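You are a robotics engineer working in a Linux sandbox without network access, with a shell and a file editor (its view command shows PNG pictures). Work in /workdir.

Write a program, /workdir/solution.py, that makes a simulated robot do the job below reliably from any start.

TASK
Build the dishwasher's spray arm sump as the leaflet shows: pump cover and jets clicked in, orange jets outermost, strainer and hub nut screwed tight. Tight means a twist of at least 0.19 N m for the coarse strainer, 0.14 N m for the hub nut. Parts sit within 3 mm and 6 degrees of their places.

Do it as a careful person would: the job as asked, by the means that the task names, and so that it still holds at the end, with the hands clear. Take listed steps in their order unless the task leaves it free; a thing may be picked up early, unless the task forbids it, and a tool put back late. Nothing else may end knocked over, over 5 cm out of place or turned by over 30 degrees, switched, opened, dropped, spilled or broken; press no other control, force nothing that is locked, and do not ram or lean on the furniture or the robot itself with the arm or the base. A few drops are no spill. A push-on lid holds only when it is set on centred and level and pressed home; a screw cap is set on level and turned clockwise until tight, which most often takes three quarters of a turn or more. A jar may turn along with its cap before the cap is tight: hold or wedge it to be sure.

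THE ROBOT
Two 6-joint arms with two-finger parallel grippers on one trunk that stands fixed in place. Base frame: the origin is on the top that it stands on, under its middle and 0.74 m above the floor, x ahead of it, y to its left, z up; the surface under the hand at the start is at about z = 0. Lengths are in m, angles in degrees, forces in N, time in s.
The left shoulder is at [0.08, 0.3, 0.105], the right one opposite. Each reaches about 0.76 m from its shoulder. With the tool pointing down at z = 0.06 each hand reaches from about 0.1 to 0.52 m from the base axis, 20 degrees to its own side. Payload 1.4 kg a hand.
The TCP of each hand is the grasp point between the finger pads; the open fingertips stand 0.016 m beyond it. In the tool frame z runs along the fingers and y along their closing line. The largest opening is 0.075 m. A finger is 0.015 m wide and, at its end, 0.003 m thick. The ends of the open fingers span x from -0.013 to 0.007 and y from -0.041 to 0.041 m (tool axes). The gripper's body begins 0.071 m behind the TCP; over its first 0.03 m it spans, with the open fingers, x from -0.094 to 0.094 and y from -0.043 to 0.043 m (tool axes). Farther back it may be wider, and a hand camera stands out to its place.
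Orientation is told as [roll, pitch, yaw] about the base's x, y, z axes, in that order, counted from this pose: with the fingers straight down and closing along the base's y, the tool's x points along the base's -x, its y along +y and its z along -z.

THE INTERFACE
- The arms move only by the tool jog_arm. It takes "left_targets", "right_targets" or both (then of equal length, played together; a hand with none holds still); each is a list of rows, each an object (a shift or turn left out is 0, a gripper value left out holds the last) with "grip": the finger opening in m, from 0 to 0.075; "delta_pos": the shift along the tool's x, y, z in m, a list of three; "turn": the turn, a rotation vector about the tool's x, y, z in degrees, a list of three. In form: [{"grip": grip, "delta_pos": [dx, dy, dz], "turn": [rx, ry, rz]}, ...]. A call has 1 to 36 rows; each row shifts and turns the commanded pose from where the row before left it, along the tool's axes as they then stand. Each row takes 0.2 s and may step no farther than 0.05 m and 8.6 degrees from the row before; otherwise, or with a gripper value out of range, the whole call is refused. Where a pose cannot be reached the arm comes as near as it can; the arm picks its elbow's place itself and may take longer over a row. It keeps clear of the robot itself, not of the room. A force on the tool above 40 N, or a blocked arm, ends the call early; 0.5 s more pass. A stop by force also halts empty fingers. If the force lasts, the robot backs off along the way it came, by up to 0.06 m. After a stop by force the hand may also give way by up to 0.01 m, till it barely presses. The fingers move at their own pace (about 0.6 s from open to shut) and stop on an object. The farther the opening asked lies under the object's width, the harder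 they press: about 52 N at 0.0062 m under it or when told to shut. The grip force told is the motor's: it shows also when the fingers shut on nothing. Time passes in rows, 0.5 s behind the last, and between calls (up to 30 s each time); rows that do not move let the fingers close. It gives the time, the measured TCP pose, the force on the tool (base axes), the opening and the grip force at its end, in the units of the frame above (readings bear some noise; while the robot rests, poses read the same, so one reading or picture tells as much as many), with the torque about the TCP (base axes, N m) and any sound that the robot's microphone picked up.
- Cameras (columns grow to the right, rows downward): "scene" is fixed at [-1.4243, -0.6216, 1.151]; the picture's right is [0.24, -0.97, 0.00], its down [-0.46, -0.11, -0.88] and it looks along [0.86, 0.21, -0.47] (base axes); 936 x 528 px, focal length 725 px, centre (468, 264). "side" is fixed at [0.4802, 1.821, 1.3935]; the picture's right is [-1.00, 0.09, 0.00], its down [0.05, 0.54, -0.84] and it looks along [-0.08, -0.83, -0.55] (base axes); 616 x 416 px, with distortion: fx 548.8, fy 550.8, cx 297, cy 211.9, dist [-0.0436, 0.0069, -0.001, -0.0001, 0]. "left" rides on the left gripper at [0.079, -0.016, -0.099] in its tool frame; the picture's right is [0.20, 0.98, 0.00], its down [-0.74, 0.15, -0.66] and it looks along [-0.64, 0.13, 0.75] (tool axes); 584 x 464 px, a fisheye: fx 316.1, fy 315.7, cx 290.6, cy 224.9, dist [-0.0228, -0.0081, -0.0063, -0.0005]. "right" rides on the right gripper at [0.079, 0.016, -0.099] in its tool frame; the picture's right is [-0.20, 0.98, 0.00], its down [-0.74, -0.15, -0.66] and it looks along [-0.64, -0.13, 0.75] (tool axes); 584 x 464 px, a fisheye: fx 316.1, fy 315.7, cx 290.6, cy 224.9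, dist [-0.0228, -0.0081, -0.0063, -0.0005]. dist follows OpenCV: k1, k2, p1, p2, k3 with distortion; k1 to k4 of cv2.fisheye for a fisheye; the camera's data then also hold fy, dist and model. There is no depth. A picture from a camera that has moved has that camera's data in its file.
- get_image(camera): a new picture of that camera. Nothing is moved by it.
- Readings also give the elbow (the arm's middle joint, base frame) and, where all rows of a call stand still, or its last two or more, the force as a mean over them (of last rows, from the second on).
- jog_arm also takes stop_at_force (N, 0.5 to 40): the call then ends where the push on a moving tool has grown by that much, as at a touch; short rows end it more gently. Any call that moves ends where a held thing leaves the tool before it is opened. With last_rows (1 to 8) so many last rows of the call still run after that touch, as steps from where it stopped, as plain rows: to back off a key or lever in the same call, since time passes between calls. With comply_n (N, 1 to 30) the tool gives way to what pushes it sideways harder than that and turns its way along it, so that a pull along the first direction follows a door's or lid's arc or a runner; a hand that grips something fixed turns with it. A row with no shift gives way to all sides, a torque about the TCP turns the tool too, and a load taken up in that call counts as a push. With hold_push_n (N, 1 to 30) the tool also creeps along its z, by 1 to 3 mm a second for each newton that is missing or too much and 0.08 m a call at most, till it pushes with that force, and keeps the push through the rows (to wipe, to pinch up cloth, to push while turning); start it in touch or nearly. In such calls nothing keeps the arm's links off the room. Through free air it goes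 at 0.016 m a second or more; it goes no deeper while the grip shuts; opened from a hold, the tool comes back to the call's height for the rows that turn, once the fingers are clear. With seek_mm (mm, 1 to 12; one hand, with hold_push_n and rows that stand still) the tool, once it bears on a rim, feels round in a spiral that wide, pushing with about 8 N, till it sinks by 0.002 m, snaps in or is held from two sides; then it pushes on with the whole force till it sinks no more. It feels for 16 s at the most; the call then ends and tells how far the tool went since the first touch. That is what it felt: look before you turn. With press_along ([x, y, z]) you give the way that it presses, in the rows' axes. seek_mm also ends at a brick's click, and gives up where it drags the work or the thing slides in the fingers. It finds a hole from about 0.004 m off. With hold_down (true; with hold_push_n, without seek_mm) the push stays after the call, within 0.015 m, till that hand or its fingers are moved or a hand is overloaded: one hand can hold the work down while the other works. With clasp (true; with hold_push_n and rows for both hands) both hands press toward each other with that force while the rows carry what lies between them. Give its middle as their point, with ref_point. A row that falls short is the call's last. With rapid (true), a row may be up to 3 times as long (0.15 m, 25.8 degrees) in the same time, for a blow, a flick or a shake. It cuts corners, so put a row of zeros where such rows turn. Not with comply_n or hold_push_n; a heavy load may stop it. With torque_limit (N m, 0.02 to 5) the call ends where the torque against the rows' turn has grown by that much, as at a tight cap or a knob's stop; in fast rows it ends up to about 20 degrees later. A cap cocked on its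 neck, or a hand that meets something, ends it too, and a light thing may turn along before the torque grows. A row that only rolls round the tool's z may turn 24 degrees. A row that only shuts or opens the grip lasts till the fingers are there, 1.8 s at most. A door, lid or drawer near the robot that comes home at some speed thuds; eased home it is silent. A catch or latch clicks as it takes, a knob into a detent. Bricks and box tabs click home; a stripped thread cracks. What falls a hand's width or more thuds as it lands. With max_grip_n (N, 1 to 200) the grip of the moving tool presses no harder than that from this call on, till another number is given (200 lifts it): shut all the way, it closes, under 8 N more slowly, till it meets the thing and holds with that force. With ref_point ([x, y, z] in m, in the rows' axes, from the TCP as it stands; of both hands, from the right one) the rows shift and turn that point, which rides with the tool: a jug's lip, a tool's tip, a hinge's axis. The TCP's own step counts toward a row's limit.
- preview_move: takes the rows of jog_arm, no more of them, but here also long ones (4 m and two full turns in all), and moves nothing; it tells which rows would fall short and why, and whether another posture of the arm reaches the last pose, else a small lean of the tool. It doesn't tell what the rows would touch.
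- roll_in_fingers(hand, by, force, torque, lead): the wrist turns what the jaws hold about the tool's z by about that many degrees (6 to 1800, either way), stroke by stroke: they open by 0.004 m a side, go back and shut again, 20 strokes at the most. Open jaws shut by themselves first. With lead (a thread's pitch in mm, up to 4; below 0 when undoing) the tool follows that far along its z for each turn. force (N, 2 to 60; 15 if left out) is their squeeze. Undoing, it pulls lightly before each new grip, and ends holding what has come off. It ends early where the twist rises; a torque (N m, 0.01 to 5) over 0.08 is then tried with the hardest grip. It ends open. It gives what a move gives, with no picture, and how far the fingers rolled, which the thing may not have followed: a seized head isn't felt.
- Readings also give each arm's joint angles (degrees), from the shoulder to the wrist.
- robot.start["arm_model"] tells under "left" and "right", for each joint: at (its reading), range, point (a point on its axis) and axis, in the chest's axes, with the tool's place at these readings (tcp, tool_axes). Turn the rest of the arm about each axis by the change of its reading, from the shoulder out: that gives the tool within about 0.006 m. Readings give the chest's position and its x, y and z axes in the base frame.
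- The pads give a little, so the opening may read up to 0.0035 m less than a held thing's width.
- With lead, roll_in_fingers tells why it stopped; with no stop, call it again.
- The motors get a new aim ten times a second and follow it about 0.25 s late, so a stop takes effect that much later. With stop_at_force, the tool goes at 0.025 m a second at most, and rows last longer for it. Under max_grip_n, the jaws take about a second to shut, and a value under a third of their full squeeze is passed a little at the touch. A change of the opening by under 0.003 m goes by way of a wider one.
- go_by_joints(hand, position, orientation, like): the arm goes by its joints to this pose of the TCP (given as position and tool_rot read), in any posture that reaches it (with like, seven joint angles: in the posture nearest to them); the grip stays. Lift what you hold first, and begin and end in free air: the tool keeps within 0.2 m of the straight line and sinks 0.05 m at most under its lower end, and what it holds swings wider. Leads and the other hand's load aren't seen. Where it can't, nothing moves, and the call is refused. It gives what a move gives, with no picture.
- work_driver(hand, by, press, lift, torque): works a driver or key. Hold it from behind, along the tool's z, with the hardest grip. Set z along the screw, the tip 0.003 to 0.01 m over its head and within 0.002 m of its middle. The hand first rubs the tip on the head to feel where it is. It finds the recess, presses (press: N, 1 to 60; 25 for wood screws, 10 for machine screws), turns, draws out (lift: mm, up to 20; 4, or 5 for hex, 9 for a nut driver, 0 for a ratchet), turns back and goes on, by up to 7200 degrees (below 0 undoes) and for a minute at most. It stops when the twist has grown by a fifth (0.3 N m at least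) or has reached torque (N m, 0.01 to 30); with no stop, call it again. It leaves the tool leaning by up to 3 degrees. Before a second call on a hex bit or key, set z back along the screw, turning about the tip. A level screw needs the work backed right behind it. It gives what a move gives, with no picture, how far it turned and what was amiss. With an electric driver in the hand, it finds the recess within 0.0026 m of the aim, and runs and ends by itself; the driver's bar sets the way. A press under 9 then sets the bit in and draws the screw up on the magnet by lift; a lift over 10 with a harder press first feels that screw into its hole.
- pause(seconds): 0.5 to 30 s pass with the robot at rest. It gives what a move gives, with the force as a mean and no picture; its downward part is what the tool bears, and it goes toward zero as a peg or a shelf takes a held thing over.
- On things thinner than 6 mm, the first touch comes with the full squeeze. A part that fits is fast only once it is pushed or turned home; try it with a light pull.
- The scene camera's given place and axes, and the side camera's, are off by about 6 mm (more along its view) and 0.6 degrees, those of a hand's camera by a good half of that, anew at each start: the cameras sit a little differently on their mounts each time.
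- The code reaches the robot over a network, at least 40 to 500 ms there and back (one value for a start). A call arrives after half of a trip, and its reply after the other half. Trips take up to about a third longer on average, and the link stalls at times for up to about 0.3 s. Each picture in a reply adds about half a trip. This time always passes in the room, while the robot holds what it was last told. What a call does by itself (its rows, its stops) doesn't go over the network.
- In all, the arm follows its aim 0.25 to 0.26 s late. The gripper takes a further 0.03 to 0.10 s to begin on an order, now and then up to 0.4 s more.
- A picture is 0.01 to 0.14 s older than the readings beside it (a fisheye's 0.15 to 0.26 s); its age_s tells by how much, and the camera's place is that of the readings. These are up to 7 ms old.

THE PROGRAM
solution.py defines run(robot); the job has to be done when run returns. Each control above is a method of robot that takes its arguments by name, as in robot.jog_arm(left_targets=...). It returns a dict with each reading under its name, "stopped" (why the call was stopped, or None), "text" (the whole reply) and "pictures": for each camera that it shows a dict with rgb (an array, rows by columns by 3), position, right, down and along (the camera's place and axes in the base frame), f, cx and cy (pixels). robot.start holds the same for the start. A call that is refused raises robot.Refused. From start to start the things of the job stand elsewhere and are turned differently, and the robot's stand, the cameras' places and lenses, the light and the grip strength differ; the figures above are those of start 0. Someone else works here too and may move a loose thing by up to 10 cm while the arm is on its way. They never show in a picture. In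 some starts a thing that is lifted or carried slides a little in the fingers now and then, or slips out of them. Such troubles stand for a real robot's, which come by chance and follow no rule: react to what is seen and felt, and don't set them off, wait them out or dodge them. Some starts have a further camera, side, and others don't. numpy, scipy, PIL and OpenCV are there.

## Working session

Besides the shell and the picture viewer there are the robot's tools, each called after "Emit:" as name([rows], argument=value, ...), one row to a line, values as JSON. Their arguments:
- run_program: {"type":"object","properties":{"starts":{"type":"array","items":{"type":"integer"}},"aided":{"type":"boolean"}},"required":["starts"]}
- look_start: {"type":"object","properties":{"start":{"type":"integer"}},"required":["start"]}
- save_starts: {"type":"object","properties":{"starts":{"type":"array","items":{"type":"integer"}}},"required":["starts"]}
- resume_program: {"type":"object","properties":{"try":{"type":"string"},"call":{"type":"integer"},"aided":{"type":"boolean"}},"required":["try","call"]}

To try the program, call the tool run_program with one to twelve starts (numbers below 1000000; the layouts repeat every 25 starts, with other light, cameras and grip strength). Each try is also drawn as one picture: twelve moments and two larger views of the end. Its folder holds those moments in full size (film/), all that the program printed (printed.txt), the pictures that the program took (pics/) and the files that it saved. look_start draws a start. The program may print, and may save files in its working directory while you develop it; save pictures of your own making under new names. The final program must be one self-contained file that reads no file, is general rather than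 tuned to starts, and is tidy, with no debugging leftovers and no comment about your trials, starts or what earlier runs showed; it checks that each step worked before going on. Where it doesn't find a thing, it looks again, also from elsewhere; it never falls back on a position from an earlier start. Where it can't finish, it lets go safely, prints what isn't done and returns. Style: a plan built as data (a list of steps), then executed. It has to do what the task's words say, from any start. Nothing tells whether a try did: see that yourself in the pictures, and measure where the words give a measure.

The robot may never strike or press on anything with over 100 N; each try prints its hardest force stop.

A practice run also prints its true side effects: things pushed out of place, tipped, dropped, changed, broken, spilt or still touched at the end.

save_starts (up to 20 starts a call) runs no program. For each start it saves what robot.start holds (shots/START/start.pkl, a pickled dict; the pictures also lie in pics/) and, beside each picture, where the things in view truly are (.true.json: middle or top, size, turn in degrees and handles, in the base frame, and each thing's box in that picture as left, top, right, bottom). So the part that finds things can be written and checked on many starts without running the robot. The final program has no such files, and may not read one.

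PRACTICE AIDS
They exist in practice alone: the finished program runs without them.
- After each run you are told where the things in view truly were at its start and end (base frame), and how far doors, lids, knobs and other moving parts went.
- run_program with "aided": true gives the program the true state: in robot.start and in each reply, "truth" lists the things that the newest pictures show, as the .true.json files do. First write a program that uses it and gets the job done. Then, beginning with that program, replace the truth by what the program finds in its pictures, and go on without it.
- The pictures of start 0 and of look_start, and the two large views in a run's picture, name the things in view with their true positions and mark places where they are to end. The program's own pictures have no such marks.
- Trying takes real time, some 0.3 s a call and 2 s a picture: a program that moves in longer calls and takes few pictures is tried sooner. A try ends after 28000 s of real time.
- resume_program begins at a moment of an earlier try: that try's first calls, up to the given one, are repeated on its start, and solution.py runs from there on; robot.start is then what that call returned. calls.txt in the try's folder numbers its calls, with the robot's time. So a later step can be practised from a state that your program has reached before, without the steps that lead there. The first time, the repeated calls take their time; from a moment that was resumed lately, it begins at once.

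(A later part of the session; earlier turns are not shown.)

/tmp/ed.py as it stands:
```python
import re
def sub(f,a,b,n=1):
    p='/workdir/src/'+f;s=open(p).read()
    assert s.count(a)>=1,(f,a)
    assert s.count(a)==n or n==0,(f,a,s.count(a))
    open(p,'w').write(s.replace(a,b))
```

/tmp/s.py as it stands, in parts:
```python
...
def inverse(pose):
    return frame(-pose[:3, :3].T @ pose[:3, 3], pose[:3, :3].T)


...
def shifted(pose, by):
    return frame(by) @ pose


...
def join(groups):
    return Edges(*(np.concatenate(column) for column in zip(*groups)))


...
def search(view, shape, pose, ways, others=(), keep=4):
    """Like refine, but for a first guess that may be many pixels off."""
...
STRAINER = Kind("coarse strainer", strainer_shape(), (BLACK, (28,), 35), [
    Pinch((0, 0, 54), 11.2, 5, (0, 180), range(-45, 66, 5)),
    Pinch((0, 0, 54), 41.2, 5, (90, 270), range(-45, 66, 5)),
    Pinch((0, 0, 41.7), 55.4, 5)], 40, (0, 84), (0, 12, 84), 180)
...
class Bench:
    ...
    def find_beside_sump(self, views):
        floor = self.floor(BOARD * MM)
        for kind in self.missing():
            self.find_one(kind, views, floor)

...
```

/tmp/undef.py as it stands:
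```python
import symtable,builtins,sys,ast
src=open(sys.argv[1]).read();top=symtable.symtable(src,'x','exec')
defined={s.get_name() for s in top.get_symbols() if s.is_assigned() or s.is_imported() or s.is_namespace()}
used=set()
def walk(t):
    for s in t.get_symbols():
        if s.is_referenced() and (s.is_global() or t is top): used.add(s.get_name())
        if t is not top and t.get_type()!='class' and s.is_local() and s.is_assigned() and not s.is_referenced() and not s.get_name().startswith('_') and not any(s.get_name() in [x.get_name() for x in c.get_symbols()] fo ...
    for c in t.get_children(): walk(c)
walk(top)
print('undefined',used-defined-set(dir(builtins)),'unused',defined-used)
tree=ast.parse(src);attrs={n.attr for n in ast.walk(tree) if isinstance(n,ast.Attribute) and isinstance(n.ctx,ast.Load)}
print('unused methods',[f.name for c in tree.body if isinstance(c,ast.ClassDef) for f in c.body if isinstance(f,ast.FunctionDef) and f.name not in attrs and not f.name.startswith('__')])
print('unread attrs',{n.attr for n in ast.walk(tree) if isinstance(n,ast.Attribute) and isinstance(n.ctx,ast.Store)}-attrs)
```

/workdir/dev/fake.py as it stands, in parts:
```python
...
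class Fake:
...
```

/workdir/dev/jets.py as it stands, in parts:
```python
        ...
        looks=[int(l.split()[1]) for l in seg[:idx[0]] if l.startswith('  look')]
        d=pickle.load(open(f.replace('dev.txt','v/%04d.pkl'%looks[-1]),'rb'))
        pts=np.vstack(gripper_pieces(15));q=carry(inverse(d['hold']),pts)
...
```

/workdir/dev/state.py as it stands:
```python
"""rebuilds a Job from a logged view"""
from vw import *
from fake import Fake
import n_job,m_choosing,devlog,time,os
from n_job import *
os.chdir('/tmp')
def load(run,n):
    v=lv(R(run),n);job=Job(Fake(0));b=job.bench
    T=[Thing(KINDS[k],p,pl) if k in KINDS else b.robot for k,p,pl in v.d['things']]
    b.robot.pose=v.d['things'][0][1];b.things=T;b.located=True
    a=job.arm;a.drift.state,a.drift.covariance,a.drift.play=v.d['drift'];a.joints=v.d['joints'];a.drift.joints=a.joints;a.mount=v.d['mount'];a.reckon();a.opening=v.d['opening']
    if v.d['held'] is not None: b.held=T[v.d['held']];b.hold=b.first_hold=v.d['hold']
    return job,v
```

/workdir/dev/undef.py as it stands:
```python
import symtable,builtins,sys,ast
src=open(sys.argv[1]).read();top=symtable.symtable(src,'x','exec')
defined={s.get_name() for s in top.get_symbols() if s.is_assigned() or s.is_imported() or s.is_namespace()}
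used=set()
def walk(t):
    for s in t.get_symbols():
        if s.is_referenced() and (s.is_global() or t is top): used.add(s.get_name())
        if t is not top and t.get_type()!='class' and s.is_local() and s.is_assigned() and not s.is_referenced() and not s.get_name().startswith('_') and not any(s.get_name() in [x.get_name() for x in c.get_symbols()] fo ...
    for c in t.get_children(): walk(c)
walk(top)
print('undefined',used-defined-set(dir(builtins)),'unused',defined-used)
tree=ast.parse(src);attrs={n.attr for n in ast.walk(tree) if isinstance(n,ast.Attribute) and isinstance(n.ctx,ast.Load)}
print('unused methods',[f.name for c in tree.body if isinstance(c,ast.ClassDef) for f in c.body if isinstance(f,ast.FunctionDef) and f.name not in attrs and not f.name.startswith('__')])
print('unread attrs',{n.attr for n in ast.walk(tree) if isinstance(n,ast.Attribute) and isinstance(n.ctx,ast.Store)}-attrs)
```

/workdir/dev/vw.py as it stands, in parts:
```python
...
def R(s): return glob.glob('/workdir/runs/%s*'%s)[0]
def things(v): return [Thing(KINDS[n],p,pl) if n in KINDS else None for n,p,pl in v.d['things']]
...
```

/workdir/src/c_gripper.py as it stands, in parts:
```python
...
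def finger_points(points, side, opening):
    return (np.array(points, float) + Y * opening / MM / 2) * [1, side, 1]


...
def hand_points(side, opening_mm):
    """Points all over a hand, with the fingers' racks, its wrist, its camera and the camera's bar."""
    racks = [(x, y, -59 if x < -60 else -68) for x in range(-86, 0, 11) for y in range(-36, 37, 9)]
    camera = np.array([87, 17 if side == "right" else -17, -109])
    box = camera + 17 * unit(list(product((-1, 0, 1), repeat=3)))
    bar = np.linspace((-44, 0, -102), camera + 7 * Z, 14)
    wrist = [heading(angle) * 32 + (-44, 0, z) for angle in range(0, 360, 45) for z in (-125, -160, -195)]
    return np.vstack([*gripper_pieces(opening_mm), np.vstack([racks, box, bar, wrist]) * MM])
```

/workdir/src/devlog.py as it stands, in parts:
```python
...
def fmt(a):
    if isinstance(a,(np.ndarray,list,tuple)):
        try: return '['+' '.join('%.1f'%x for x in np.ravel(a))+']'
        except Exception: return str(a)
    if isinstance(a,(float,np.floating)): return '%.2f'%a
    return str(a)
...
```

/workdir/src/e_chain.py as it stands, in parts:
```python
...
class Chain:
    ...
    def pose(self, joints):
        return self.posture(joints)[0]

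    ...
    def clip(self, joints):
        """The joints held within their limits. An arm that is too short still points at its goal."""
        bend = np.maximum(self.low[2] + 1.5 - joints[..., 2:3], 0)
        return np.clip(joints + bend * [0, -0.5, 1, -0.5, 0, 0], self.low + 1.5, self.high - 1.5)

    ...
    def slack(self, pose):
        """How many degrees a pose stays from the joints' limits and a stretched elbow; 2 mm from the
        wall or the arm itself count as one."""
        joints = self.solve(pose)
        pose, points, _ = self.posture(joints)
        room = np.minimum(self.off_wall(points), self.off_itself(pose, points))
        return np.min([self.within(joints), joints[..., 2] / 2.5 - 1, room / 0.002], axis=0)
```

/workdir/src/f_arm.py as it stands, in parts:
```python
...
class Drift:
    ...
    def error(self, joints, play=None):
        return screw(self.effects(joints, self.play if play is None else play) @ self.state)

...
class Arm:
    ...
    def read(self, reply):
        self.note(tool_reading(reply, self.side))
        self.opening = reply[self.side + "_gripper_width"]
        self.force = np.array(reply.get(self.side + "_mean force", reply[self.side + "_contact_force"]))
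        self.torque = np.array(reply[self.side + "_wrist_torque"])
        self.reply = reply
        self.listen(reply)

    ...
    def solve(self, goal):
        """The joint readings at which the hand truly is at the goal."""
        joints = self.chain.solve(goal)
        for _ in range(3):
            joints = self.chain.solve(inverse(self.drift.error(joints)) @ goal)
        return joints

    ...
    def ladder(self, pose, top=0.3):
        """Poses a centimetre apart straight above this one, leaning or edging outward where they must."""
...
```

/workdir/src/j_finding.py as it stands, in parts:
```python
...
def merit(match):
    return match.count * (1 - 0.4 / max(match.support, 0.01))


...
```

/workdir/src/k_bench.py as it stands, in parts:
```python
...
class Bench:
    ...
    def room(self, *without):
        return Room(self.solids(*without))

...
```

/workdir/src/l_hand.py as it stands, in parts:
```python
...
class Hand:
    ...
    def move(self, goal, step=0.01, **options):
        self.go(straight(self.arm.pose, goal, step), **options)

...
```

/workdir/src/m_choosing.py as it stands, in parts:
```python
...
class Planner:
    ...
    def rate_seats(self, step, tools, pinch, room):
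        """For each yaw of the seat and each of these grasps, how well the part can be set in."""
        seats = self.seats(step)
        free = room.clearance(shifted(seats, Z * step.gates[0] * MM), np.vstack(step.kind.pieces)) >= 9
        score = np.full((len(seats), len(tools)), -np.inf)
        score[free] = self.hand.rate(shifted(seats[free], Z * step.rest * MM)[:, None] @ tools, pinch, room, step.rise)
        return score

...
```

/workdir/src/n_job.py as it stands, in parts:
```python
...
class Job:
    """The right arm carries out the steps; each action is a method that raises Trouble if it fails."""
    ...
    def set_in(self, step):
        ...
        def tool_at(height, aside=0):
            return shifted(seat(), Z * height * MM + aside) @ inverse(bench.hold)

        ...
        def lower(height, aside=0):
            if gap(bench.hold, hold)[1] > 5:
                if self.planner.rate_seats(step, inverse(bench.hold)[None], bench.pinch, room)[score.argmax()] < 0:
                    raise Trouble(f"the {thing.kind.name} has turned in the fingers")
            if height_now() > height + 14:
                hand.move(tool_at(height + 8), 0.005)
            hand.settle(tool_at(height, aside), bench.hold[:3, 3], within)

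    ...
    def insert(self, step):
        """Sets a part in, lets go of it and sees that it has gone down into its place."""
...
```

```bash
cd /workdir && python3 - <<'E'
import sys; sys.path.insert(0,'/tmp')
from ed import sub
sub('c_gripper.py','''with the fingers' racks, its wrist, its camera and the camera's bar."""
    racks = [(x, y, -59 if x < -60 else -68) for x in range(-86, 0, 11) for y in range(-36, 37, 9)]''','''with the fingers' heels and racks, the wrist, the camera and its bar."""
    heel = [(x, y, -50) for x in (-96, -85, -74, -63) for y in (2, 10, 18, 26)]
    heels = np.vstack([finger_points(heel, sense, opening_mm * MM) for sense in (-1, 1)])
    racks = [(x, y, -60) for x in (-92, -81, -70) for y in range(-36, 37, 9)]''')
sub('c_gripper.py','np.vstack([racks, box, bar, wrist])','np.vstack([heels, racks, box, bar, wrist])')
E
dev/py /tmp/q4.py | sed -E 's/z \[.*\| /| /'; cat dev/plantest.py; timeout 500 dev/py plantest.py 26,28,29,31,33,37,38,40,42,43,45,47 2>&1 | cut -c1-330
```

```text
017_start118 105 view 98 w 53.2 | nearest 1 [-45. -28. -28.] [ 400. -291.   75.] obst in tool [-45. -29. -30.]
017_start118 124 view 117 w 53.2 | nearest 1 [-45.  28. -28.] [ 458. -292.   75.] obst in tool [-46.  27. -28.]
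017_start118 143 view 136 w 53.2 | nearest 3 [-45.  28. -28.] [ 457. -293.   75.] obst in tool [-48.  27. -28.]
017_start118 521 view 522 w 47.9 | nearest 1 [-96. -26. -50.] [ 251. -110.   18.] obst in tool [-94. -27. -50.]
017_start118 534 view 532 w 47.7 | nearest 2 [-96.  50. -50.] [238. -35.  18.] obst in tool [-96.  49. -48.]
017_start126 408 view 407 w 30.9 | nearest 1 [-96. -18. -50.] [  18. -124.    0.] obst in tool [-95. -17. -53.]
017_start126 450 view 449 w 31.4 | nearest 1 [-96. -18. -50.] [  19. -126.    0.] obst in tool [-96. -17. -52.]
018_start151 453 view 452 w 31.0 | nearest 1 [-96. -18. -50.] [  18. -121.    0.] obst in tool [-97. -17. -51.]
018_start151 454 view 452 w 31.0 | nearest 2 [-96.  42. -50.] [  32. -177.    0.] obst in tool [-97.  42. -50.]
018_start151 499 view 497 w 30.6 | nearest 2 [-96.  42. -50.] [  34. -178.    0.] obst in tool [-98.  42. -50.]
018_start154 78 view 81 w 13.9 | nearest 2 [-85.  17. -50.] [ 355. -167.   75.] obst in tool [-84.  17. -49.]
018_start164 87 view 90 w 13.4 | nearest 2 [-96.  16. -50.] [ 460. -166.  144.] obst in tool [-94.  17. -49.]
018_start166 89 view 92 w 14.0 | nearest 1 [-96.  17. -50.] [ 347. -152.   75.] obst in tool [-95.  18. -51.]
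018_start168 415 view 416 w 47.2 | nearest 1 [-96.  42. -50.] [ 216. -406.   18.] obst in tool [-96.  40. -52.]
018_start160 104 view 100 w 18.9 | nearest 1 [-85. -12. -50.] [ 459. -179.  144.] obst in tool [-86. -11. -59.]
"""offline planning test on true layouts"""
from ds import *
from fake import Fake
import n_job,m_choosing,devlog,time,os
from n_job import *
os.chdir('/tmp');L=[]
m_choosing.say=lambda *a:L.append(' '.join(devlog.fmt(x) for x in a))
for n in [int(x) for x in sys.argv[1].split(',')]:
    job=Job(Fake(0));b=job.bench;V=data(n)
    for t in b.things[1:]: t.pose=J
    b.located=True;b.find_beside_sump(V)
    for step in PLAN[:9]:
        ts=[t for t in b.loose() if t.kind is step.kind]
        if not ts: ts=[Thing(SCREEN,frame((.373,.195,.027),about(2,0)))];b.things+=ts
        t=ts[0];o=[];t0=time.time()
        for k in range(4):
            L.clear()
            if not (t.kind.stands and k<2 and angle_between(t.pose[:3,2],Z)>60) and job.planner.best_grasp(t,step):
                if o: print(n,t.kind.name,o,'then',L,'%.1fs'%(time.time()-t0))
                break
            L.clear()
            try: h,pose,(pinch,tool)=job.planner.best_lay(t,step)
            except Trouble as e: print(n,t.kind.name,o,e,t.middle.round(3),t.pose[:3,2].round(2));break
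            o.append('axis %s '%t.pose[:3,2].round(2)+L[-1]+' w%.0f pick z %s put z %s'%(pinch.width*1000,(t.pose@tool)[:3,2].round(2),(pose@tool)[:3,2].round(2)))
            tilt=angle_between(pose[:3,2],Z);st=0 if tilt<60 and t.kind.stands else min(t.kind.tilts,key=lambda r:abs(r-90))
            t.pose=t.kind.resting(carry(pose,t.kind.middle)*[1,1,0]+Z*carry(pose,t.kind.corners)[:,2].min(),spin(unit(swing(Z,pose[:3,2]))*(st-tilt))@pose[:3,:3])
        else: print(n,t.kind.name,'FAIL',o)
        t.pose=job.planner.seats(step)[0];t.placed=True
26 coarse strainer ['axis [ 0.1 -1.   0.1]   lay 151.93 True [130.0 -112.5 26.1] axis [49.7 -86.1 10.5] w60 pick z [ 0.3 -0.1 -0.9] put z [ 0.1 -0.1 -1. ]', 'axis [ 0.5 -0.9  0.1]   lay 240.58 True [130.0 -112.5 30.1] axis [0.0 0.0 100.0] w55 pick z [-0.4  0.4 -0.8] put z [ 0.7  0.2 -0.6]'] then ['  option 11.20 26 19 57.28 57.2
26 hub nut ['axis [-0.  0. -1.]   lay 166.49 True [130.0 -112.5 17.4] axis [93.3 25.0 -25.9] w32 pick z [ 0.5 -0.1 -0.9] put z [ 0.7  0.2 -0.7]', 'axis [ 1.   0.3 -0. ]   lay 234.33 True [425.0 -427.5 33.7] axis [29.6 17.1 94.0] w32 pick z [-0.4 -0.1 -0.9] put z [ 0.6  0.3 -0.7]'] then ['  option 32.20 183 84 56.88 56.88'] 2.6s
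29 coarse strainer ['axis [-0.  -1.   0.2]   lay 201.69 True [290.0 75.0 51.8] axis [20.8 0.0 97.8] w55 pick z [ 0.7 -0.  -0.7] put z [ 0.9 -0.  -0.4]'] then ['  option 11.20 12 11 57.28 57.28', '  option 55.40 163 143 57.59 53.42'] 0.4s
33 impeller ['axis [ 0.1 -0.9 -0.5]   lay 205.82 True [317.5 55.0 38.9] axis [81.9 0.0 57.4] w34 pick z [ 0.2  0.2 -0.9] put z [ 0.8 -0.  -0.6]'] then ['  option 14.00 165 146 57.82 57.82'] 0.7s
38 coarse strainer ['axis [-0.  -1.   0.1]   lay 176.63 True [425.0 -427.5 44.3] axis [49.7 86.1 10.5] w55 pick z [ 0.1 -0.3 -0.9] put z [ 0.1  0.2 -1. ]', 'axis [0.5 0.9 0.1]   lay 233.50 True [317.5 55.0 51.8] axis [20.8 0.0 97.8] w55 pick z [-0.1 -0.1 -1. ] put z [ 0.9 -0.  -0.5]'] then ['  option 11.20 20 18 56.39 56.39', ' 
38 hub nut ['axis [ 0.1  1.  -0. ]   lay 230.70 True [317.5 55.0 33.7] axis [33.0 -8.9 94.0] w32 pick z [-0.1 -0.6 -0.8] put z [ 0.6 -0.1 -0.8]'] then ['  option 32.20 153 86 56.88 56.88'] 0.8s
40 impeller ['axis [-0.7 -0.   0.7]   lay 210.09 True [307.5 62.5 34.1] axis [25.0 -6.7 96.6] w14 pick z [-0.2 -0.  -1. ] put z [ 0.6 -0.2 -0.8]'] then ['  option 14.00 161 139 57.82 57.82'] 0.3s
42 hub nut ['axis [-0.9  0.4  0. ]   lay 236.68 True [287.5 -30.0 28.9] axis [0.0 0.0 100.0] w32 pick z [ 0.8 -0.1 -0.6] put z [ 0.6 -0.2 -0.8]'] then ['  option 32.20 177 90 56.88 56.88'] 1.2s
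43 hub nut ['axis [ 0. -0. -1.]   lay 128.27 True [130.0 -112.5 17.4] axis [93.3 25.0 -25.9] w32 pick z [-0.4  0.2 -0.9] put z [ 0.7  0.2 -0.6]', 'axis [ 1.   0.3 -0. ]   lay 234.33 True [425.0 -427.5 33.7] axis [29.6 17.1 94.0] w32 pick z [-0.4 -0.1 -0.9] put z [ 0.6  0.3 -0.7]'] then ['  option 32.20 183 84 56.88 56.88'] 1.9s
45 coarse strainer ['axis [ 0.  -1.   0.1]   lay 173.95 True [425.0 -427.5 44.3] axis [49.7 86.1 10.5] w55 pick z [-0.1 -0.5 -0.9] put z [ 0.2  0.4 -0.9]', 'axis [0.5 0.9 0.1]   lay 233.50 True [317.5 55.0 51.8] axis [20.8 0.0 97.8] w55 pick z [-0.1 -0.1 -1. ] put z [ 0.9  0.  -0.5]'] then ['  option 11.20 12 11 57.28 57.28', ' 
47 pump cover ['axis [-0.3  0.   0.9]   lay 241.15 True [317.5 55.0 31.8] axis [0.0 0.0 100.0] w55 pick z [ 0.2  0.3 -0.9] put z [ 0.3 -0.1 -0.9]'] then ['  option 55.20 160 138 57.30 54.00'] 0.6s
```

```bash
cd /workdir && cat > /tmp/q5.py <<'E'
from state import *
np.set_printoptions(precision=1,suppress=True,linewidth=200)
job,v=load('018_start167',280);a=job.arm;b=job.bench
step=PLAN[6];b.pinch=WASHER.pinches[0]
print(a.joints,a.chain.solve(a.pose),a.chain.low,a.chain.high)
seats=job.planner.seats(step)
i=np.argmin([gap(s@inverse(b.hold),a.pose)[1] for s in seats]);s=seats[i]
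sc=job.planner.rate_seats(step,inverse(b.hold)[None],b.pinch,b.room())[:,0];print(sc,i)
for h in (0,20,40,48,56):
    t=shifted(s,Z*h*MM)@inverse(b.hold);j=a.solve(t);print(h,a.chain.solve(t),j,a.chain.slack(t),gap(a.drift.error(a.chain.clip(j))@a.chain.pose(a.chain.clip(j)),t))
E
dev/py /tmp/q5.py; grep -n "^seat\|=====" runs/018_start167/dev.txt | sed -n 13,18p
```

```text
[ 18.8  35.7  29.3 100.9   2.6   9. ] [19.  30.6 37.3 94.7  2.6 10.1] [-148.   -88.     8.   -74.2  -88.  -118. ] [173.  118.  161.2 101.8  88.  118. ]
[-inf -inf 47.4 -inf -inf -inf -inf -inf -inf -inf -inf -inf -inf -inf -inf -inf -inf -inf -inf -inf -inf -inf -inf -inf] 2
0 [18.5 31.8 49.8 84.9  2.5 10.3] [18.4 36.1 43.2 90.6  2.3  9.1] 16.83549232159031 (np.float64(8.77097474638672e-06), np.float64(0.0004958039543590512))
20 [18.5 32.9 43.3 90.2  2.5 10.3] [18.4 37.7 35.9 96.3  2.3  9.1] 11.546090525547598 (np.float64(9.21765610321261e-06), np.float64(0.000648922389131939))
40 [18.5 34.9 35.4 96.2  2.5 10.3] [ 18.4  40.5  26.2 103.1   2.3   9.1] 5.598953821712939 (np.float64(0.012069163541021706), np.float64(2.8255446015468406))
48 [18.5 36.  31.6 98.8  2.5 10.3] [ 18.4  42.3  21.  106.4   2.3   9.2] 2.9172470761666176 (np.float64(0.02652509665505601), np.float64(6.212718171844839))
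56 [ 18.5  37.4  27.2 101.8   2.5  10.3] [ 18.4  45.1  13.8 110.8   2.3   9.2] -0.0493292622600876 (np.float64(0.04509948045946424), np.float64(10.574080975545266))
620:===== insert thrust washer 0
642:seat 47.44 joints [18.4 31.8 49.8 84.9 2.5 10.3]
648:===== insert thrust washer 1
657:seat 47.74 joints [18.5 31.4 50.3 84.4 -1.1 -4.3]
753:===== insert spray arm 0
808:seat 54.87 joints [16.4 21.4 63.4 72.8 11.4 25.8]
```

```bash
cd /workdir && cat > /tmp/q6.py <<'E'
import re,glob,pickle,collections
from state import *
np.set_printoptions(precision=1,suppress=True,linewidth=200)
job=Job(Fake(0));ch=job.arm.chain
out=collections.defaultdict(list)
for f in sorted(glob.glob('/workdir/runs/01[78]_*/dev.txt')):
    step=None;armed=False;vals=[]
    for l in open(f):
        if l.startswith('====='): step=' '.join(l.split()[2:-1])
        if l.startswith('seat '): armed=True;vals=[]
        if armed and l.startswith('  look'):
            d=pickle.load(open(f.replace('dev.txt','v/%04d.pkl'%int(l.split()[1])),'rb'));vals=[ch.slack(d['tool']),ch.slack(ch.pose(d['joints']))]
        if armed and l.startswith('  down'): armed=False;out[step].append(vals)
for k,v in out.items():
    v=np.array(v);print(k,len(v),'true min/med',v[:,0].min().round(1),np.median(v[:,0]).round(1),'read',np.sort(v[:,1])[:6],np.median(v[:,1]).round(1),'diff',np.percentile(v[:,1]-v[:,0],[0,10,50,90,100]))
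E
dev/py /tmp/q6.py
```

```text
check valve 25 true min/med 14.1 20.7 read [14.2 15.5 16.6 17.4 17.5 18.2] 21.5 diff [-4.2 -2.6  0.4  3.   3.2]
impeller 24 true min/med 7.3 16.6 read [ 6.7  9.6  9.9 10.1 13.6 13.7] 16.5 diff [-4.2 -3.2 -0.2  3.   3.5]
pump cover 25 true min/med 17.2 20.1 read [14.9 16.4 16.5 17.5 18.4 19.8] 20.6 diff [-4.5 -3.1  0.3  2.5  3.3]
steel screen 24 true min/med 37.8 39.6 read [37.2 37.3 37.7 37.8 37.9 38.1] 39.2 diff [-1.2 -1.  -0.6  0.1  0.5]
fine filter 25 true min/med 9.1 15.0 read [ 7.5  7.6 10.1 10.3 10.4 11.3] 15.4 diff [-5.6 -3.6 -0.2  2.9  4.2]
coarse strainer 23 true min/med 7.2 14.7 read [ 4.7  5.3  7.8  9.5 10.7 11.1] 15.2 diff [-6.1 -3.7  0.3  1.9  3.7]
thrust washer 21 true min/med 0.8 8.4 read [3.3 3.8 3.8 4.3 4.7 4.9] 8.4 diff [-5.5 -3.9  0.   3.   4.3]
spray arm 21 true min/med 4.9 13.4 read [ 2.6  6.6  8.7  9.1  9.3 10. ] 13.4 diff [-5.  -3.6  0.4  2.   3.6]
hub nut 20 true min/med 9.1 20.4 read [ 8.5 12.8 13.9 14.9 15.6 15.9] 20.6 diff [-2.4 -1.1 -0.   1.9  2.4]
blue jet 79 true min/med 11.3 17.6 read [7.8 8.4 8.6 9.2 9.5 9.7] 16.9 diff [-5.7 -4.1  0.3  2.1  3.8]
orange jet 42 true min/med 8.2 15.5 read [8.3 8.6 8.7 9.  9.3 9.5] 14.9 diff [-4.7 -3.1  0.3  1.9  3.5]
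```

```bash
cd /workdir && python3 - <<'E'
import sys; sys.path.insert(0,'/tmp')
from ed import sub
sub('n_job.py','hand.move(tool_at(height + 8), 0.005)','hand.move(arm.ladder(tool_at(height))[:2][-1], 0.005)')
E
dev/tp 018 | grep 172 | cut -c1-900; dev/ar 018_start172 1 22 60 | grep -vE "^ c[0-9]+ .*\] $|^ look" | cut -c1-200
```

```text
018_start172: ivalve: iimpeller:t95 ccover:t140 iscreen:t227 ifilter:t288 sstrainer:t341 [the jaws have not shut on the coarse strainer ] sstrainer1:t360 [the coarse strainer cannot be taken hold of where it lies ] sstrainer2:t386 [the coarse strainer cannot be taken hold of where it lies ] sstrainer3:t441 iwasher:t708 iarm:t784 snut:t840 aarm:t1296 cjet:t1325 cjet:t1377 aarm:t1425 cjet:t1429 cjet:t1482 aarm:t1525 cjet:t1530 cjet:t1594 aarm:t1639 END t1648 cpu 186.23
 SEATED [-1.3 0.6 0.5]
===== screw coarse strainer 0
grasp coarse strainer width 41.20 tool z [32.2 -14.1 -93.6] joints [-22.6 24.2 70.8 64.4 -0.3 -0.9]
 sight coarse strainer 0.72 106 by [-0.2 0.7 -0.1] [-0 -0 -0] at [453.7 -463.9 49.1] TRUE [454 -466 49] tilt 0 yaw -115 err [-0.1 1.4 0.2]
 sight coarse strainer 0.80 117 by [0.2 0 -0] [-0 0.1 0.1] at [453.9 -463.9 49.1] TRUE [454 -466 49] tilt 0 yaw -115 err [-0.3 2.1 0.1]
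 sight coarse strainer 0.78 107 by [0.1 0.2 -0] [-0 0.1 0] at [454.1 -463.7 49.1] TRUE [454 -466 49] tilt 0 yaw -115 err [-0.1 2.1 0.1]
 c190 r t359 [450.5 -462.5 80.3] w0 g35 F [-1.5 0.5 1.2] {'max_grip_n': 40} 
 c191 r t360 [450.5 -462.5 80.1] w58.4 g0 F [-1.6 0.5 1.1] {'max_grip_n': 200} 
TROUBLE the jaws have not shut on the coarse strainer 
===== screw coarse strainer 1
 sump True 0.68 317 [426.4 -158.4 -0.1] 1.07
 find coarse strainer [54.7 73.3 546.1 -90.1 32.7 85.4]
```

```bash
cd /workdir && n=$(grep -n "TROUBLE" runs/018_start172/dev.txt | head -1 | cut -d: -f1); sed -n "$((n-16)),$((n+190))p" runs/018_start172/dev.txt | grep -E "find|TRUE|TROUBLE|=====|grasp|lay|confirm coarse|c18[5-9]" | sed -E 's/ resid \[[^]]*\]//; s/\.0([] ])/\1/g; s/  */ /g' | cut -c1-170 | head -40; ls runs/018_start172/v | awk '$1>"0183" && $1<"0215"' | tr '\n' ' '
```

```text
 sight coarse strainer 0.72 106 by [-0.2 0.7 -0.1] [-0 -0 -0] at [453.7 -463.9 49.1] TRUE [454 -466 49] tilt 0 yaw -115 err [-0.1 1.4 0.2]
 sight coarse strainer 0.80 117 by [0.2 0 -0] [-0 0.1 0.1] at [453.9 -463.9 49.1] TRUE [454 -466 49] tilt 0 yaw -115 err [-0.3 2.1 0.1]
 c186 r t352 [445.1 -459.6 102] w57.9 g0 F [6.8 -2.6 2.2] T[0.08 0.05 -0.02] lag [-0.2 -1.2 1.2 -1 -0.8 0.7] 
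 c187 r t354 [448.2 -462 91.8] w57.9 g0 F [0 -0.1 3] T[0.11 0.03 0.00] lag [-0.3 1.7 0.4 -0.5 -0.3 0.7] 
 sight coarse strainer 0.78 107 by [0.1 0.2 -0] [-0 0.1 0] at [454.1 -463.7 49.1] TRUE [454 -466 49] tilt 0 yaw -115 err [-0.1 2.1 0.1]
 c189 r t356 [450.6 -462.5 82.6] w57.9 g0 F [-1.5 0.1 0.7] T[0.04 0.03 0.09] lag [-0 1.3 0.4 -0.4 -0.7 -0.6] 
TROUBLE the jaws have not shut on the coarse strainer 
===== screw coarse strainer 1
 confirm coarse strainer 0.09 31 [1 1.4 -0.4]
 find coarse strainer [54.7 73.3 546.1 -90.1 32.7 85.4]
 TRUE [476 -480 49] tilt 0 yaw -123 err [70.1 389.9 -16.3]
TROUBLE the coarse strainer cannot be taken hold of where it lies 
===== screw coarse strainer 2
 confirm coarse strainer 0.54 73 [0.3 -0.2 0.2]
 find coarse strainer [54.3 72.7 545.7 -90.2 32.8 85.3]
 TRUE [476 -480 49] tilt 0 yaw -123 err [69.7 389.8 -16.2]
TROUBLE the coarse strainer cannot be taken hold of where it lies 
===== screw coarse strainer 3
 confirm coarse strainer 0.53 71 [0.2 -0.1 0.3]
 find coarse strainer []
0183.pkl 0185.pkl 0188.pkl 0193.pkl 0195.pkl 0197.pkl 0199.pkl 0201.pkl 0203.pkl 0205.pkl 0207.pkl 0209.pkl 0211.pkl 0213.pkl 
```

```bash
cd /workdir && cat src/j_finding.py; cat dev/refind.py; dev/py vw.py 018_start172 188 193 195 197 201 203
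```

```text
from i_kinds import *  # DEV
from devlog import say  # DEV


# ---------------------------------------------------------------- finding things

CELL = 0.0025
GRID = np.stack(np.meshgrid(np.arange(0.05, 0.68, CELL), np.arange(-0.8, 0.45, CELL), 0), -1)[:, :, 0]


def stains(views, paint, points, known):
    """For each point, the share of the views that see the paint there; near ones count more."""
    stained, seen = 0, 0.5
    for view in views:
        sight, clear = view.eye - points, view.beside(known)
        weight = np.abs(sight[..., 2]) / (sight ** 2).sum(-1) ** 2
        masks = sample(np.dstack([clear, clear & view.stain(paint)]).astype(np.float32), view.project(points))
        stained, seen = stained + weight * masks[..., 1], seen + weight * masks[..., 0]
    return (stained / seen).astype(np.float32)


def patch_filter(sizes, yaw):
    """Weighs a round or oblong patch against the band around it."""
    band = 6 + min(sizes) / 3
    reach = int((np.linalg.norm(sizes) + band) * MM / CELL) + 1
    cells = np.stack(np.meshgrid(*[np.arange(-reach, reach + 1)] * 2), -1) * CELL / MM @ about(2, yaw)[:2, :2]
    outside = (np.abs(cells) - sizes).max(-1) if len(sizes) == 2 else np.hypot(*cells.T) - sizes[0]
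    inside, around = outside <= 0, (outside > 2) & (outside <= band)
    return inside / inside.sum() - 1.5 * around / around.sum()


def spots(views, kind, floor, known=()):
    """Places and yaws at which the views show a patch like that of this kind, the likeliest first.
    The floor tells the height of each cell, and is below zero where nothing is sought."""
    paint, sizes, height = kind.patch
    shares = stains(views, paint, GRID + Z * (floor[..., None] + height * MM), known)
    yaws = range(0, 180, 6) if len(sizes) == 2 else [0]
    fits = np.array([cv2.filter2D(shares, -1, patch_filter(sizes, yaw), borderType=cv2.BORDER_CONSTANT)
                     for yaw in yaws])
    best = fits.max(0) * (floor >= 0)
    while best.max() > 0.1:
        cell = np.unravel_index(best.argmax(), best.shape)
        say('   spot', kind.name, float(best.max()), GRID[cell] * 1000, yaws[fits[:, cell[0], cell[1]].argmax()])  # DEV
        yield GRID[cell] + Z * floor[cell], yaws[fits[:, cell[0], cell[1]].argmax()]
        best[np.linalg.norm(GRID - GRID[cell], axis=-1) < (min(sizes) + 8) * MM] = 0


def best_views(views, kind, pose, others, count=3):
    def worth(view):
        return len(view.visible(kind.shape, pose, others).point) / np.linalg.norm(view.eye - pose[:3, 3]) ** 2
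    return sorted(views, key=worth)[-count:]


def merit(match):
    return match.count * (1 - 0.4 / max(match.support, 0.01))


def identify(views, kind, spot, yaw, others, perched):
    """The best match among the ways in which a thing of this kind can lie, or be perched, on the spot."""
    views = best_views(views, kind, kind.resting(spot, about(2, yaw)), others)
    step = 45 if len(kind.patch[1]) == 1 else 180
    matches = []
    for tilt in range(20, 180, 28) if perched else kind.tilts:
        turns = [about(2, toward) @ about(1, tilt) @ about(2, yaw + own)
                 for toward in (range(0, 360, 30) if tilt % 180 else [0])
                 for own in range(0, kind.period or 1, step)]
        for pose in kind.resting(spot + Z * 0.003, np.array(turns)):
            if perched:
                ways = freedom(carry(pose, kind.middle), (0.01, 0.01, 0.018), 10)
                pose = search(views[-1], kind.shape, pose, ways, others, keep=1).pose
            ways = freedom(carry(pose, kind.middle), 0.005, (8, 8, 12 if step < 90 or tilt else 3))
            matches.append(refine(views, kind.shape, pose, ways, others, (8, 6, 4, 3, 2, 1.5)))
        say('     tilt', tilt, [(round(merit(m)), round(m.support, 2), round(angle_between(m.pose[:3, 2], Z))) for m in sorted(matches[-len(turns):], key=merit)[::-1][:3]].__repr__().replace('np.float64', ''))  # DEV
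    best = max(matches, key=merit).pose
    ways = freedom(carry(best, kind.middle), 0.002, 4)
    matches += [refine(views, kind.shape, best @ frame(rotation=about(2, own)), ways, others, (6, 4, 3, 2, 1.5))
                for own in range(0, kind.period if step < 90 else 0, 10)]
    return max(matches, key=merit)


def find(views, kind, floor, known, others, perched=False):
    """Where a thing of this kind lies beside the known pieces, or None."""
    matches = []
    for spot, yaw in islice(spots(views, kind, floor, known), 3 if perched else 8):
        match = identify(views, kind, spot, yaw, others, perched)
        if merit(match) > (18 if match.support > 0.54 else 55):
            matches.append(match)
            if match.support > 0.65:
                break
    say('  find', kind.name, [x for m in matches for x in (m.support * 100, m.count, *carry(m.pose, kind.middle) * 1000, angle_between(m.pose[:3, 2], Z))])  # DEV
    return max(matches, key=merit).pose if matches else None


def find_sump(view, sump, ways, last=None):
    """Where the sump stands, as far as a view that may be off in these ways tells, or None.
    If it was seen before, it is sought there, and then as far around as it can have been pushed."""
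    guesses = [frame(spot, about(2, yaw + turn))
               for spot, yaw in islice(spots([view], TUB, np.zeros(GRID.shape[:2])), 3) for turn in (0, 180)]
    if last is not None:
        pushes = sorted(product(np.arange(-4, 5) * 0.025, np.arange(-4, 5) * 0.025, [0]), key=np.linalg.norm)
        guesses = [last, *(guess for guess in guesses if gap(guess, last)[0] < 0.13 and gap(guess, last)[1] < 45),
                   *shifted(last, pushes[:61])]
    places = []
    for guess in guesses:
        free = np.vstack([freedom(guess[:3, 3], (0.012, 0.012, 0), (0, 0, 4)) * (guess is not last), ways])
        match = search(view, sump, guess, free, keep=3)
        say('  sump', guess is last, match.support, int(match.count), match.pose[:3, 3] * 1000, bearing(match.pose[:3, 0]))  # DEV
        if match.support > 0.46 and match.count > (90 if last is not None else 250):
            amounts = np.linalg.lstsq(free.T, twist_of(match.pose @ inverse(guess)), rcond=None)[0]
            pose = last if guess is last else screw(amounts[:6] @ free[:6]) @ guess
            places.append((match.count * (1.15 if guess is last else 1), pose))
            if match.support > 0.55:
                break
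    return max(places, key=lambda place: place[0], default=(0, None))[1]
"""refind.py glob name: initial survey re-run for one kind"""
from vw import *
from fake import Fake
import n_job,j_finding,k_bench,devlog,time,os
from n_job import *
os.chdir('/tmp');L=[]
j_finding.say=k_bench.say=lambda *a:L.append(' '.join(devlog.fmt(x) for x in a))
name=sys.argv[2];kind=[k for k in KINDS.values() if name in k.name][0]
for d in sorted(glob.glob('/workdir/runs/%s*'%sys.argv[1])):
    ns=[]
    for l in open(d+'/dev.txt'):
        if l.startswith('  look'): ns.append(int(l.split()[1]))
        if 'spot steel' in l: break
    V=[lv(d,n) for n in ns[-8:]];job=Job(Fake(0));b=job.bench;b.things=[b.robot]+[t for t in things(V[-1]) if t];b.located=True
    b.missing=lambda:[kind];L.clear();t0=time.time();b.find_beside_sump(V)
    print(d[-3:],'%.0fs'%(time.time()-t0),[l.strip()[:60] for l in L if 'tilt' in l or 'find' in l][-4:])
```

View /tmp/a.png

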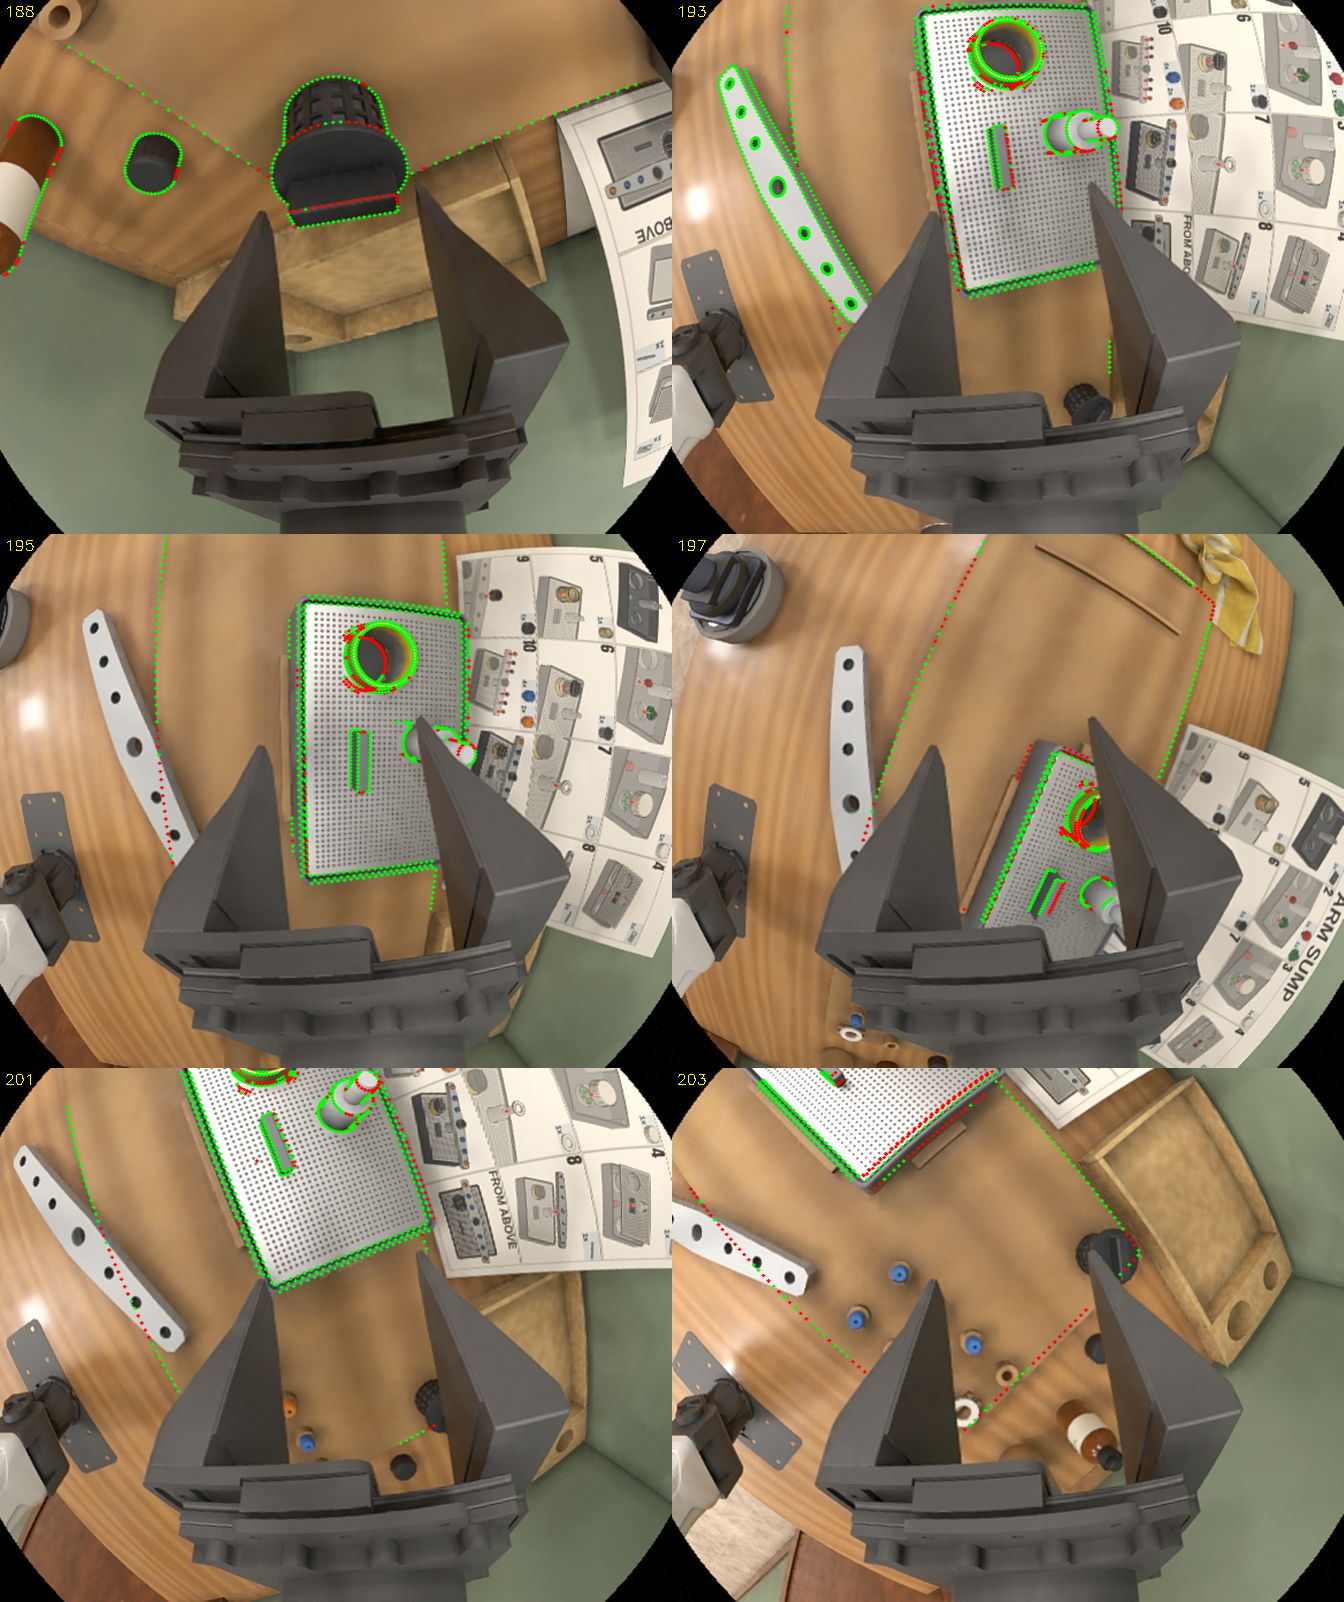

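```bash
cd /workdir && cat > /tmp/q7.py <<'E'
import re,glob,collections,numpy as np
T=collections.defaultdict(list)
for f in sorted(glob.glob('/workdir/runs/01[78]_*/dev.txt')):
    L=open(f).read().split('\n')
    for l,n in zip(L,L[1:]):
        m=re.match(r'  find (.*) \[(.+)\]',l)
        if m:
            v=np.array(m[2].split(),float).reshape(-1,6);mer=v[:,1]*(1-40/v[:,0]);b=v[mer.argmax()]
            e=re.search(r'err \[(.*)\]',n)
            err=np.linalg.norm(np.array(e[1].split(),float)) if e else -1
            T[m[1]].append((b[0],mer.max(),err,f.split('/')[-2][-3:],b[2:]))
for k,v in T.items():
    good=np.array([x[:2] for x in v if x[2]<30]);
    print(k,len(good),'support',np.sort(good[:,0])[:7].round(),'merit',np.sort(good[:,1])[:5].round(),'| FALSE',[(round(x[0]),round(x[1]),x[3],x[4].round().tolist()) for x in v if x[2]>=30])
E
python3 /tmp/q7.py | cut -c1-400; awk '/===== screw coarse strainer 1/,/===== screw coarse strainer 2/' runs/018_start172/dev.txt | grep -E "spot|tilt " | cut -c1-150 | head -40
```

```text
steel screen 24 support [72. 79. 80. 80. 81. 82. 83.] merit [177. 216. 225. 225. 231.] | FALSE []
spray arm 26 support [79. 81. 81. 84. 86. 90. 90.] merit [299. 308. 311. 313. 313.] | FALSE []
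cup 24 support [62. 62. 64. 65. 65. 66. 66.] merit [143. 149. 159. 164. 169.] | FALSE []
bottle 24 support [65. 66. 66. 67. 68. 68. 68.] merit [ 87.  93.  98. 103. 103.] | FALSE []
fine filter 26 support [55. 68. 70. 70. 71. 71. 72.] merit [100. 130. 138. 140. 141.] | FALSE []
pump cover 28 support [62. 62. 63. 66. 66. 66. 68.] merit [84. 84. 86. 95. 96.] | FALSE []
coarse strainer 38 support [65. 65. 66. 66. 68. 68. 70.] merit [52. 53. 54. 58. 59.] | FALSE [(55, 20, '172', [546.0, -90.0, 33.0, 85.0]), (54, 19, '172', [546.0, -90.0, 33.0, 85.0])]
impeller 35 support [67. 70. 71. 71. 72. 72. 72.] merit [38. 42. 50. 50. 51.] | FALSE []
check valve 24 support [84. 84. 86. 86. 86. 87. 88.] merit [44. 44. 46. 46. 47.] | FALSE []
hub nut 31 support [64. 68. 78. 80. 81. 81. 83.] merit [40. 55. 59. 62. 63.] | FALSE [(56, 15, '118', [555.0, 46.0, 19.0, 95.0])]
thrust washer 24 support [91. 91. 91. 92. 92. 92. 92.] merit [138. 139. 141. 143. 143.] | FALSE []
blue jet 97 support [78. 81. 81. 81. 82. 82. 83.] merit [42. 42. 49. 50. 51.] | FALSE []
orange jet 49 support [63. 83. 84. 84. 84. 84. 85.] merit [26. 56. 57. 57. 58.] | FALSE []
   spot tub 0.42 [455.0 -155.0 0.0] 156
   spot tub 0.26 [465.0 -242.5 0.0] 90
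   spot tub 0.24 [545.0 -147.5 0.0] 42
   spot coarse strainer 0.75 [477.5 -480.0 0.0] 0
     tilt 0 [(30, (0.5), 0), (29, (0.5), 1), (17, (0.46), 0)]
     tilt 84 [(-6, (0.38), 91), (-7, (0.37), 87), (-8, (0.37), 87)]
   spot coarse strainer 0.34 [75.0 -212.5 0.0] 0
     tilt 0 [(-68, (0.24), 12), (-86, (0.21), 14), (-86, (0.2), 15)]
     tilt 84 [(-53, (0.27), 71), (-60, (0.25), 86), (-61, (0.25), 70)]
   spot coarse strainer 0.19 [522.5 27.5 0.0] 0
     tilt 0 [(-25, (0.3), 5), (-30, (0.28), 10), (-32, (0.27), 2)]
     tilt 84 [(-13, (0.35), 88), (-19, (0.3), 86), (-20, (0.32), 81)]
   spot coarse strainer 0.18 [540.0 -85.0 0.0] 0
     tilt 0 [(0, (0.4), 7), (-6, (0.34), 6), (-8, (0.32), 6)]
     tilt 84 [(20, (0.55), 85), (18, (0.54), 91), (8, (0.47), 91)]
   spot coarse strainer 0.17 [77.5 -365.0 0.0] 0
     tilt 0 [(-36, (0.29), 11), (-38, (0.29), 8), (-42, (0.27), 12)]
     tilt 84 [(-28, (0.24), 84), (-29, (0.24), 85), (-29, (0.23), 85)]
   spot coarse strainer 0.17 [542.5 -280.0 0.0] 0
     tilt 0 [(-5, (0.36), 9), (-6, (0.36), 8), (-12, (0.32), 10)]
     tilt 84 [(4, (0.43), 87), (-1, (0.39), 85), (-2, (0.39), 86)]
   spot coarse strainer 0.14 [80.0 182.5 0.0] 0
     tilt 0 [(-21, (0.19), 2), (-31, (0.07), 4), (-32, (0.08), 1)]
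     tilt 84 [(0, (0.0), 84), (0, (0.0), 84), (0, (0.0), 84)]
   spot coarse strainer 0.14 [525.0 -15.0 0.0] 0
     tilt 0 [(-9, (0.35), 7), (-16, (0.3), 8), (-23, (0.27), 6)]
     tilt 84 [(1, (0.41), 85), (-1, (0.39), 86), (-6, (0.36), 86)]
    TRUE [476.0 -480.0 49.0] tilt 0 yaw -123.0 err [70.1 389.9 -16.3]
```

```bash
cd /workdir && python3 - <<'E'
import sys; sys.path.insert(0,'/tmp')
from ed import sub
sub('j_finding.py','if merit(match) > (18 if match.support > 0.54 else 55):','if merit(match) > np.interp(match.support, (0.5, 0.63), (55, 18)):')
E
cat > /tmp/q8.py <<'E'
from state import *
import j_finding,k_bench
j_finding.say=k_bench.say=lambda *a:print(' '.join(devlog.fmt(x) for x in a)[:140]) if 'tilt' not in a[0] else 0
job,v=load('018_start172',209);b=job.bench
V=[lv(R('018_start172'),n) for n in (195,197,199,201,203,205,207,209)]
b.missing=lambda:[STRAINER]
_,v0=load('018_start172',193);b.things=[t for t in _.bench.things if t.kind is not STRAINER];b.things[0]=b.robot
b.find_beside_sump(V)
E
dev/py /tmp/q8.py; dev/build /tmp/s.py; python3 dev/undef.py /tmp/s.py | grep -v "unused local"; dev/py /tmp/sm.py 2>&1 | tail -4 | cut -c1-200
```

```text
   spot coarse strainer 0.75 [477.5 -480.0 0.0] 0
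   spot coarse strainer 0.34 [75.0 -212.5 0.0] 0
   spot coarse strainer 0.19 [522.5 27.5 0.0] 0
   spot coarse strainer 0.18 [540.0 -85.0 0.0] 0
   spot coarse strainer 0.17 [542.5 -280.0 0.0] 0
   spot coarse strainer 0.16 [77.5 -370.0 0.0] 0
   spot coarse strainer 0.14 [80.0 182.5 0.0] 0
   spot coarse strainer 0.14 [525.0 -15.0 0.0] 0
  find coarse strainer []
2272 lines; longest 119
undefined set() unused {'run'}
unused methods ['click', 'screw', 'align']
unread attrs set()
insert the check valve: the sump is nowhere to be seen
Not done: insert the check valve; insert the impeller; click the pump cover; insert the steel screen; insert the fine filter; screw the coarse strainer; insert the thrust washer; insert the spray arm;
```

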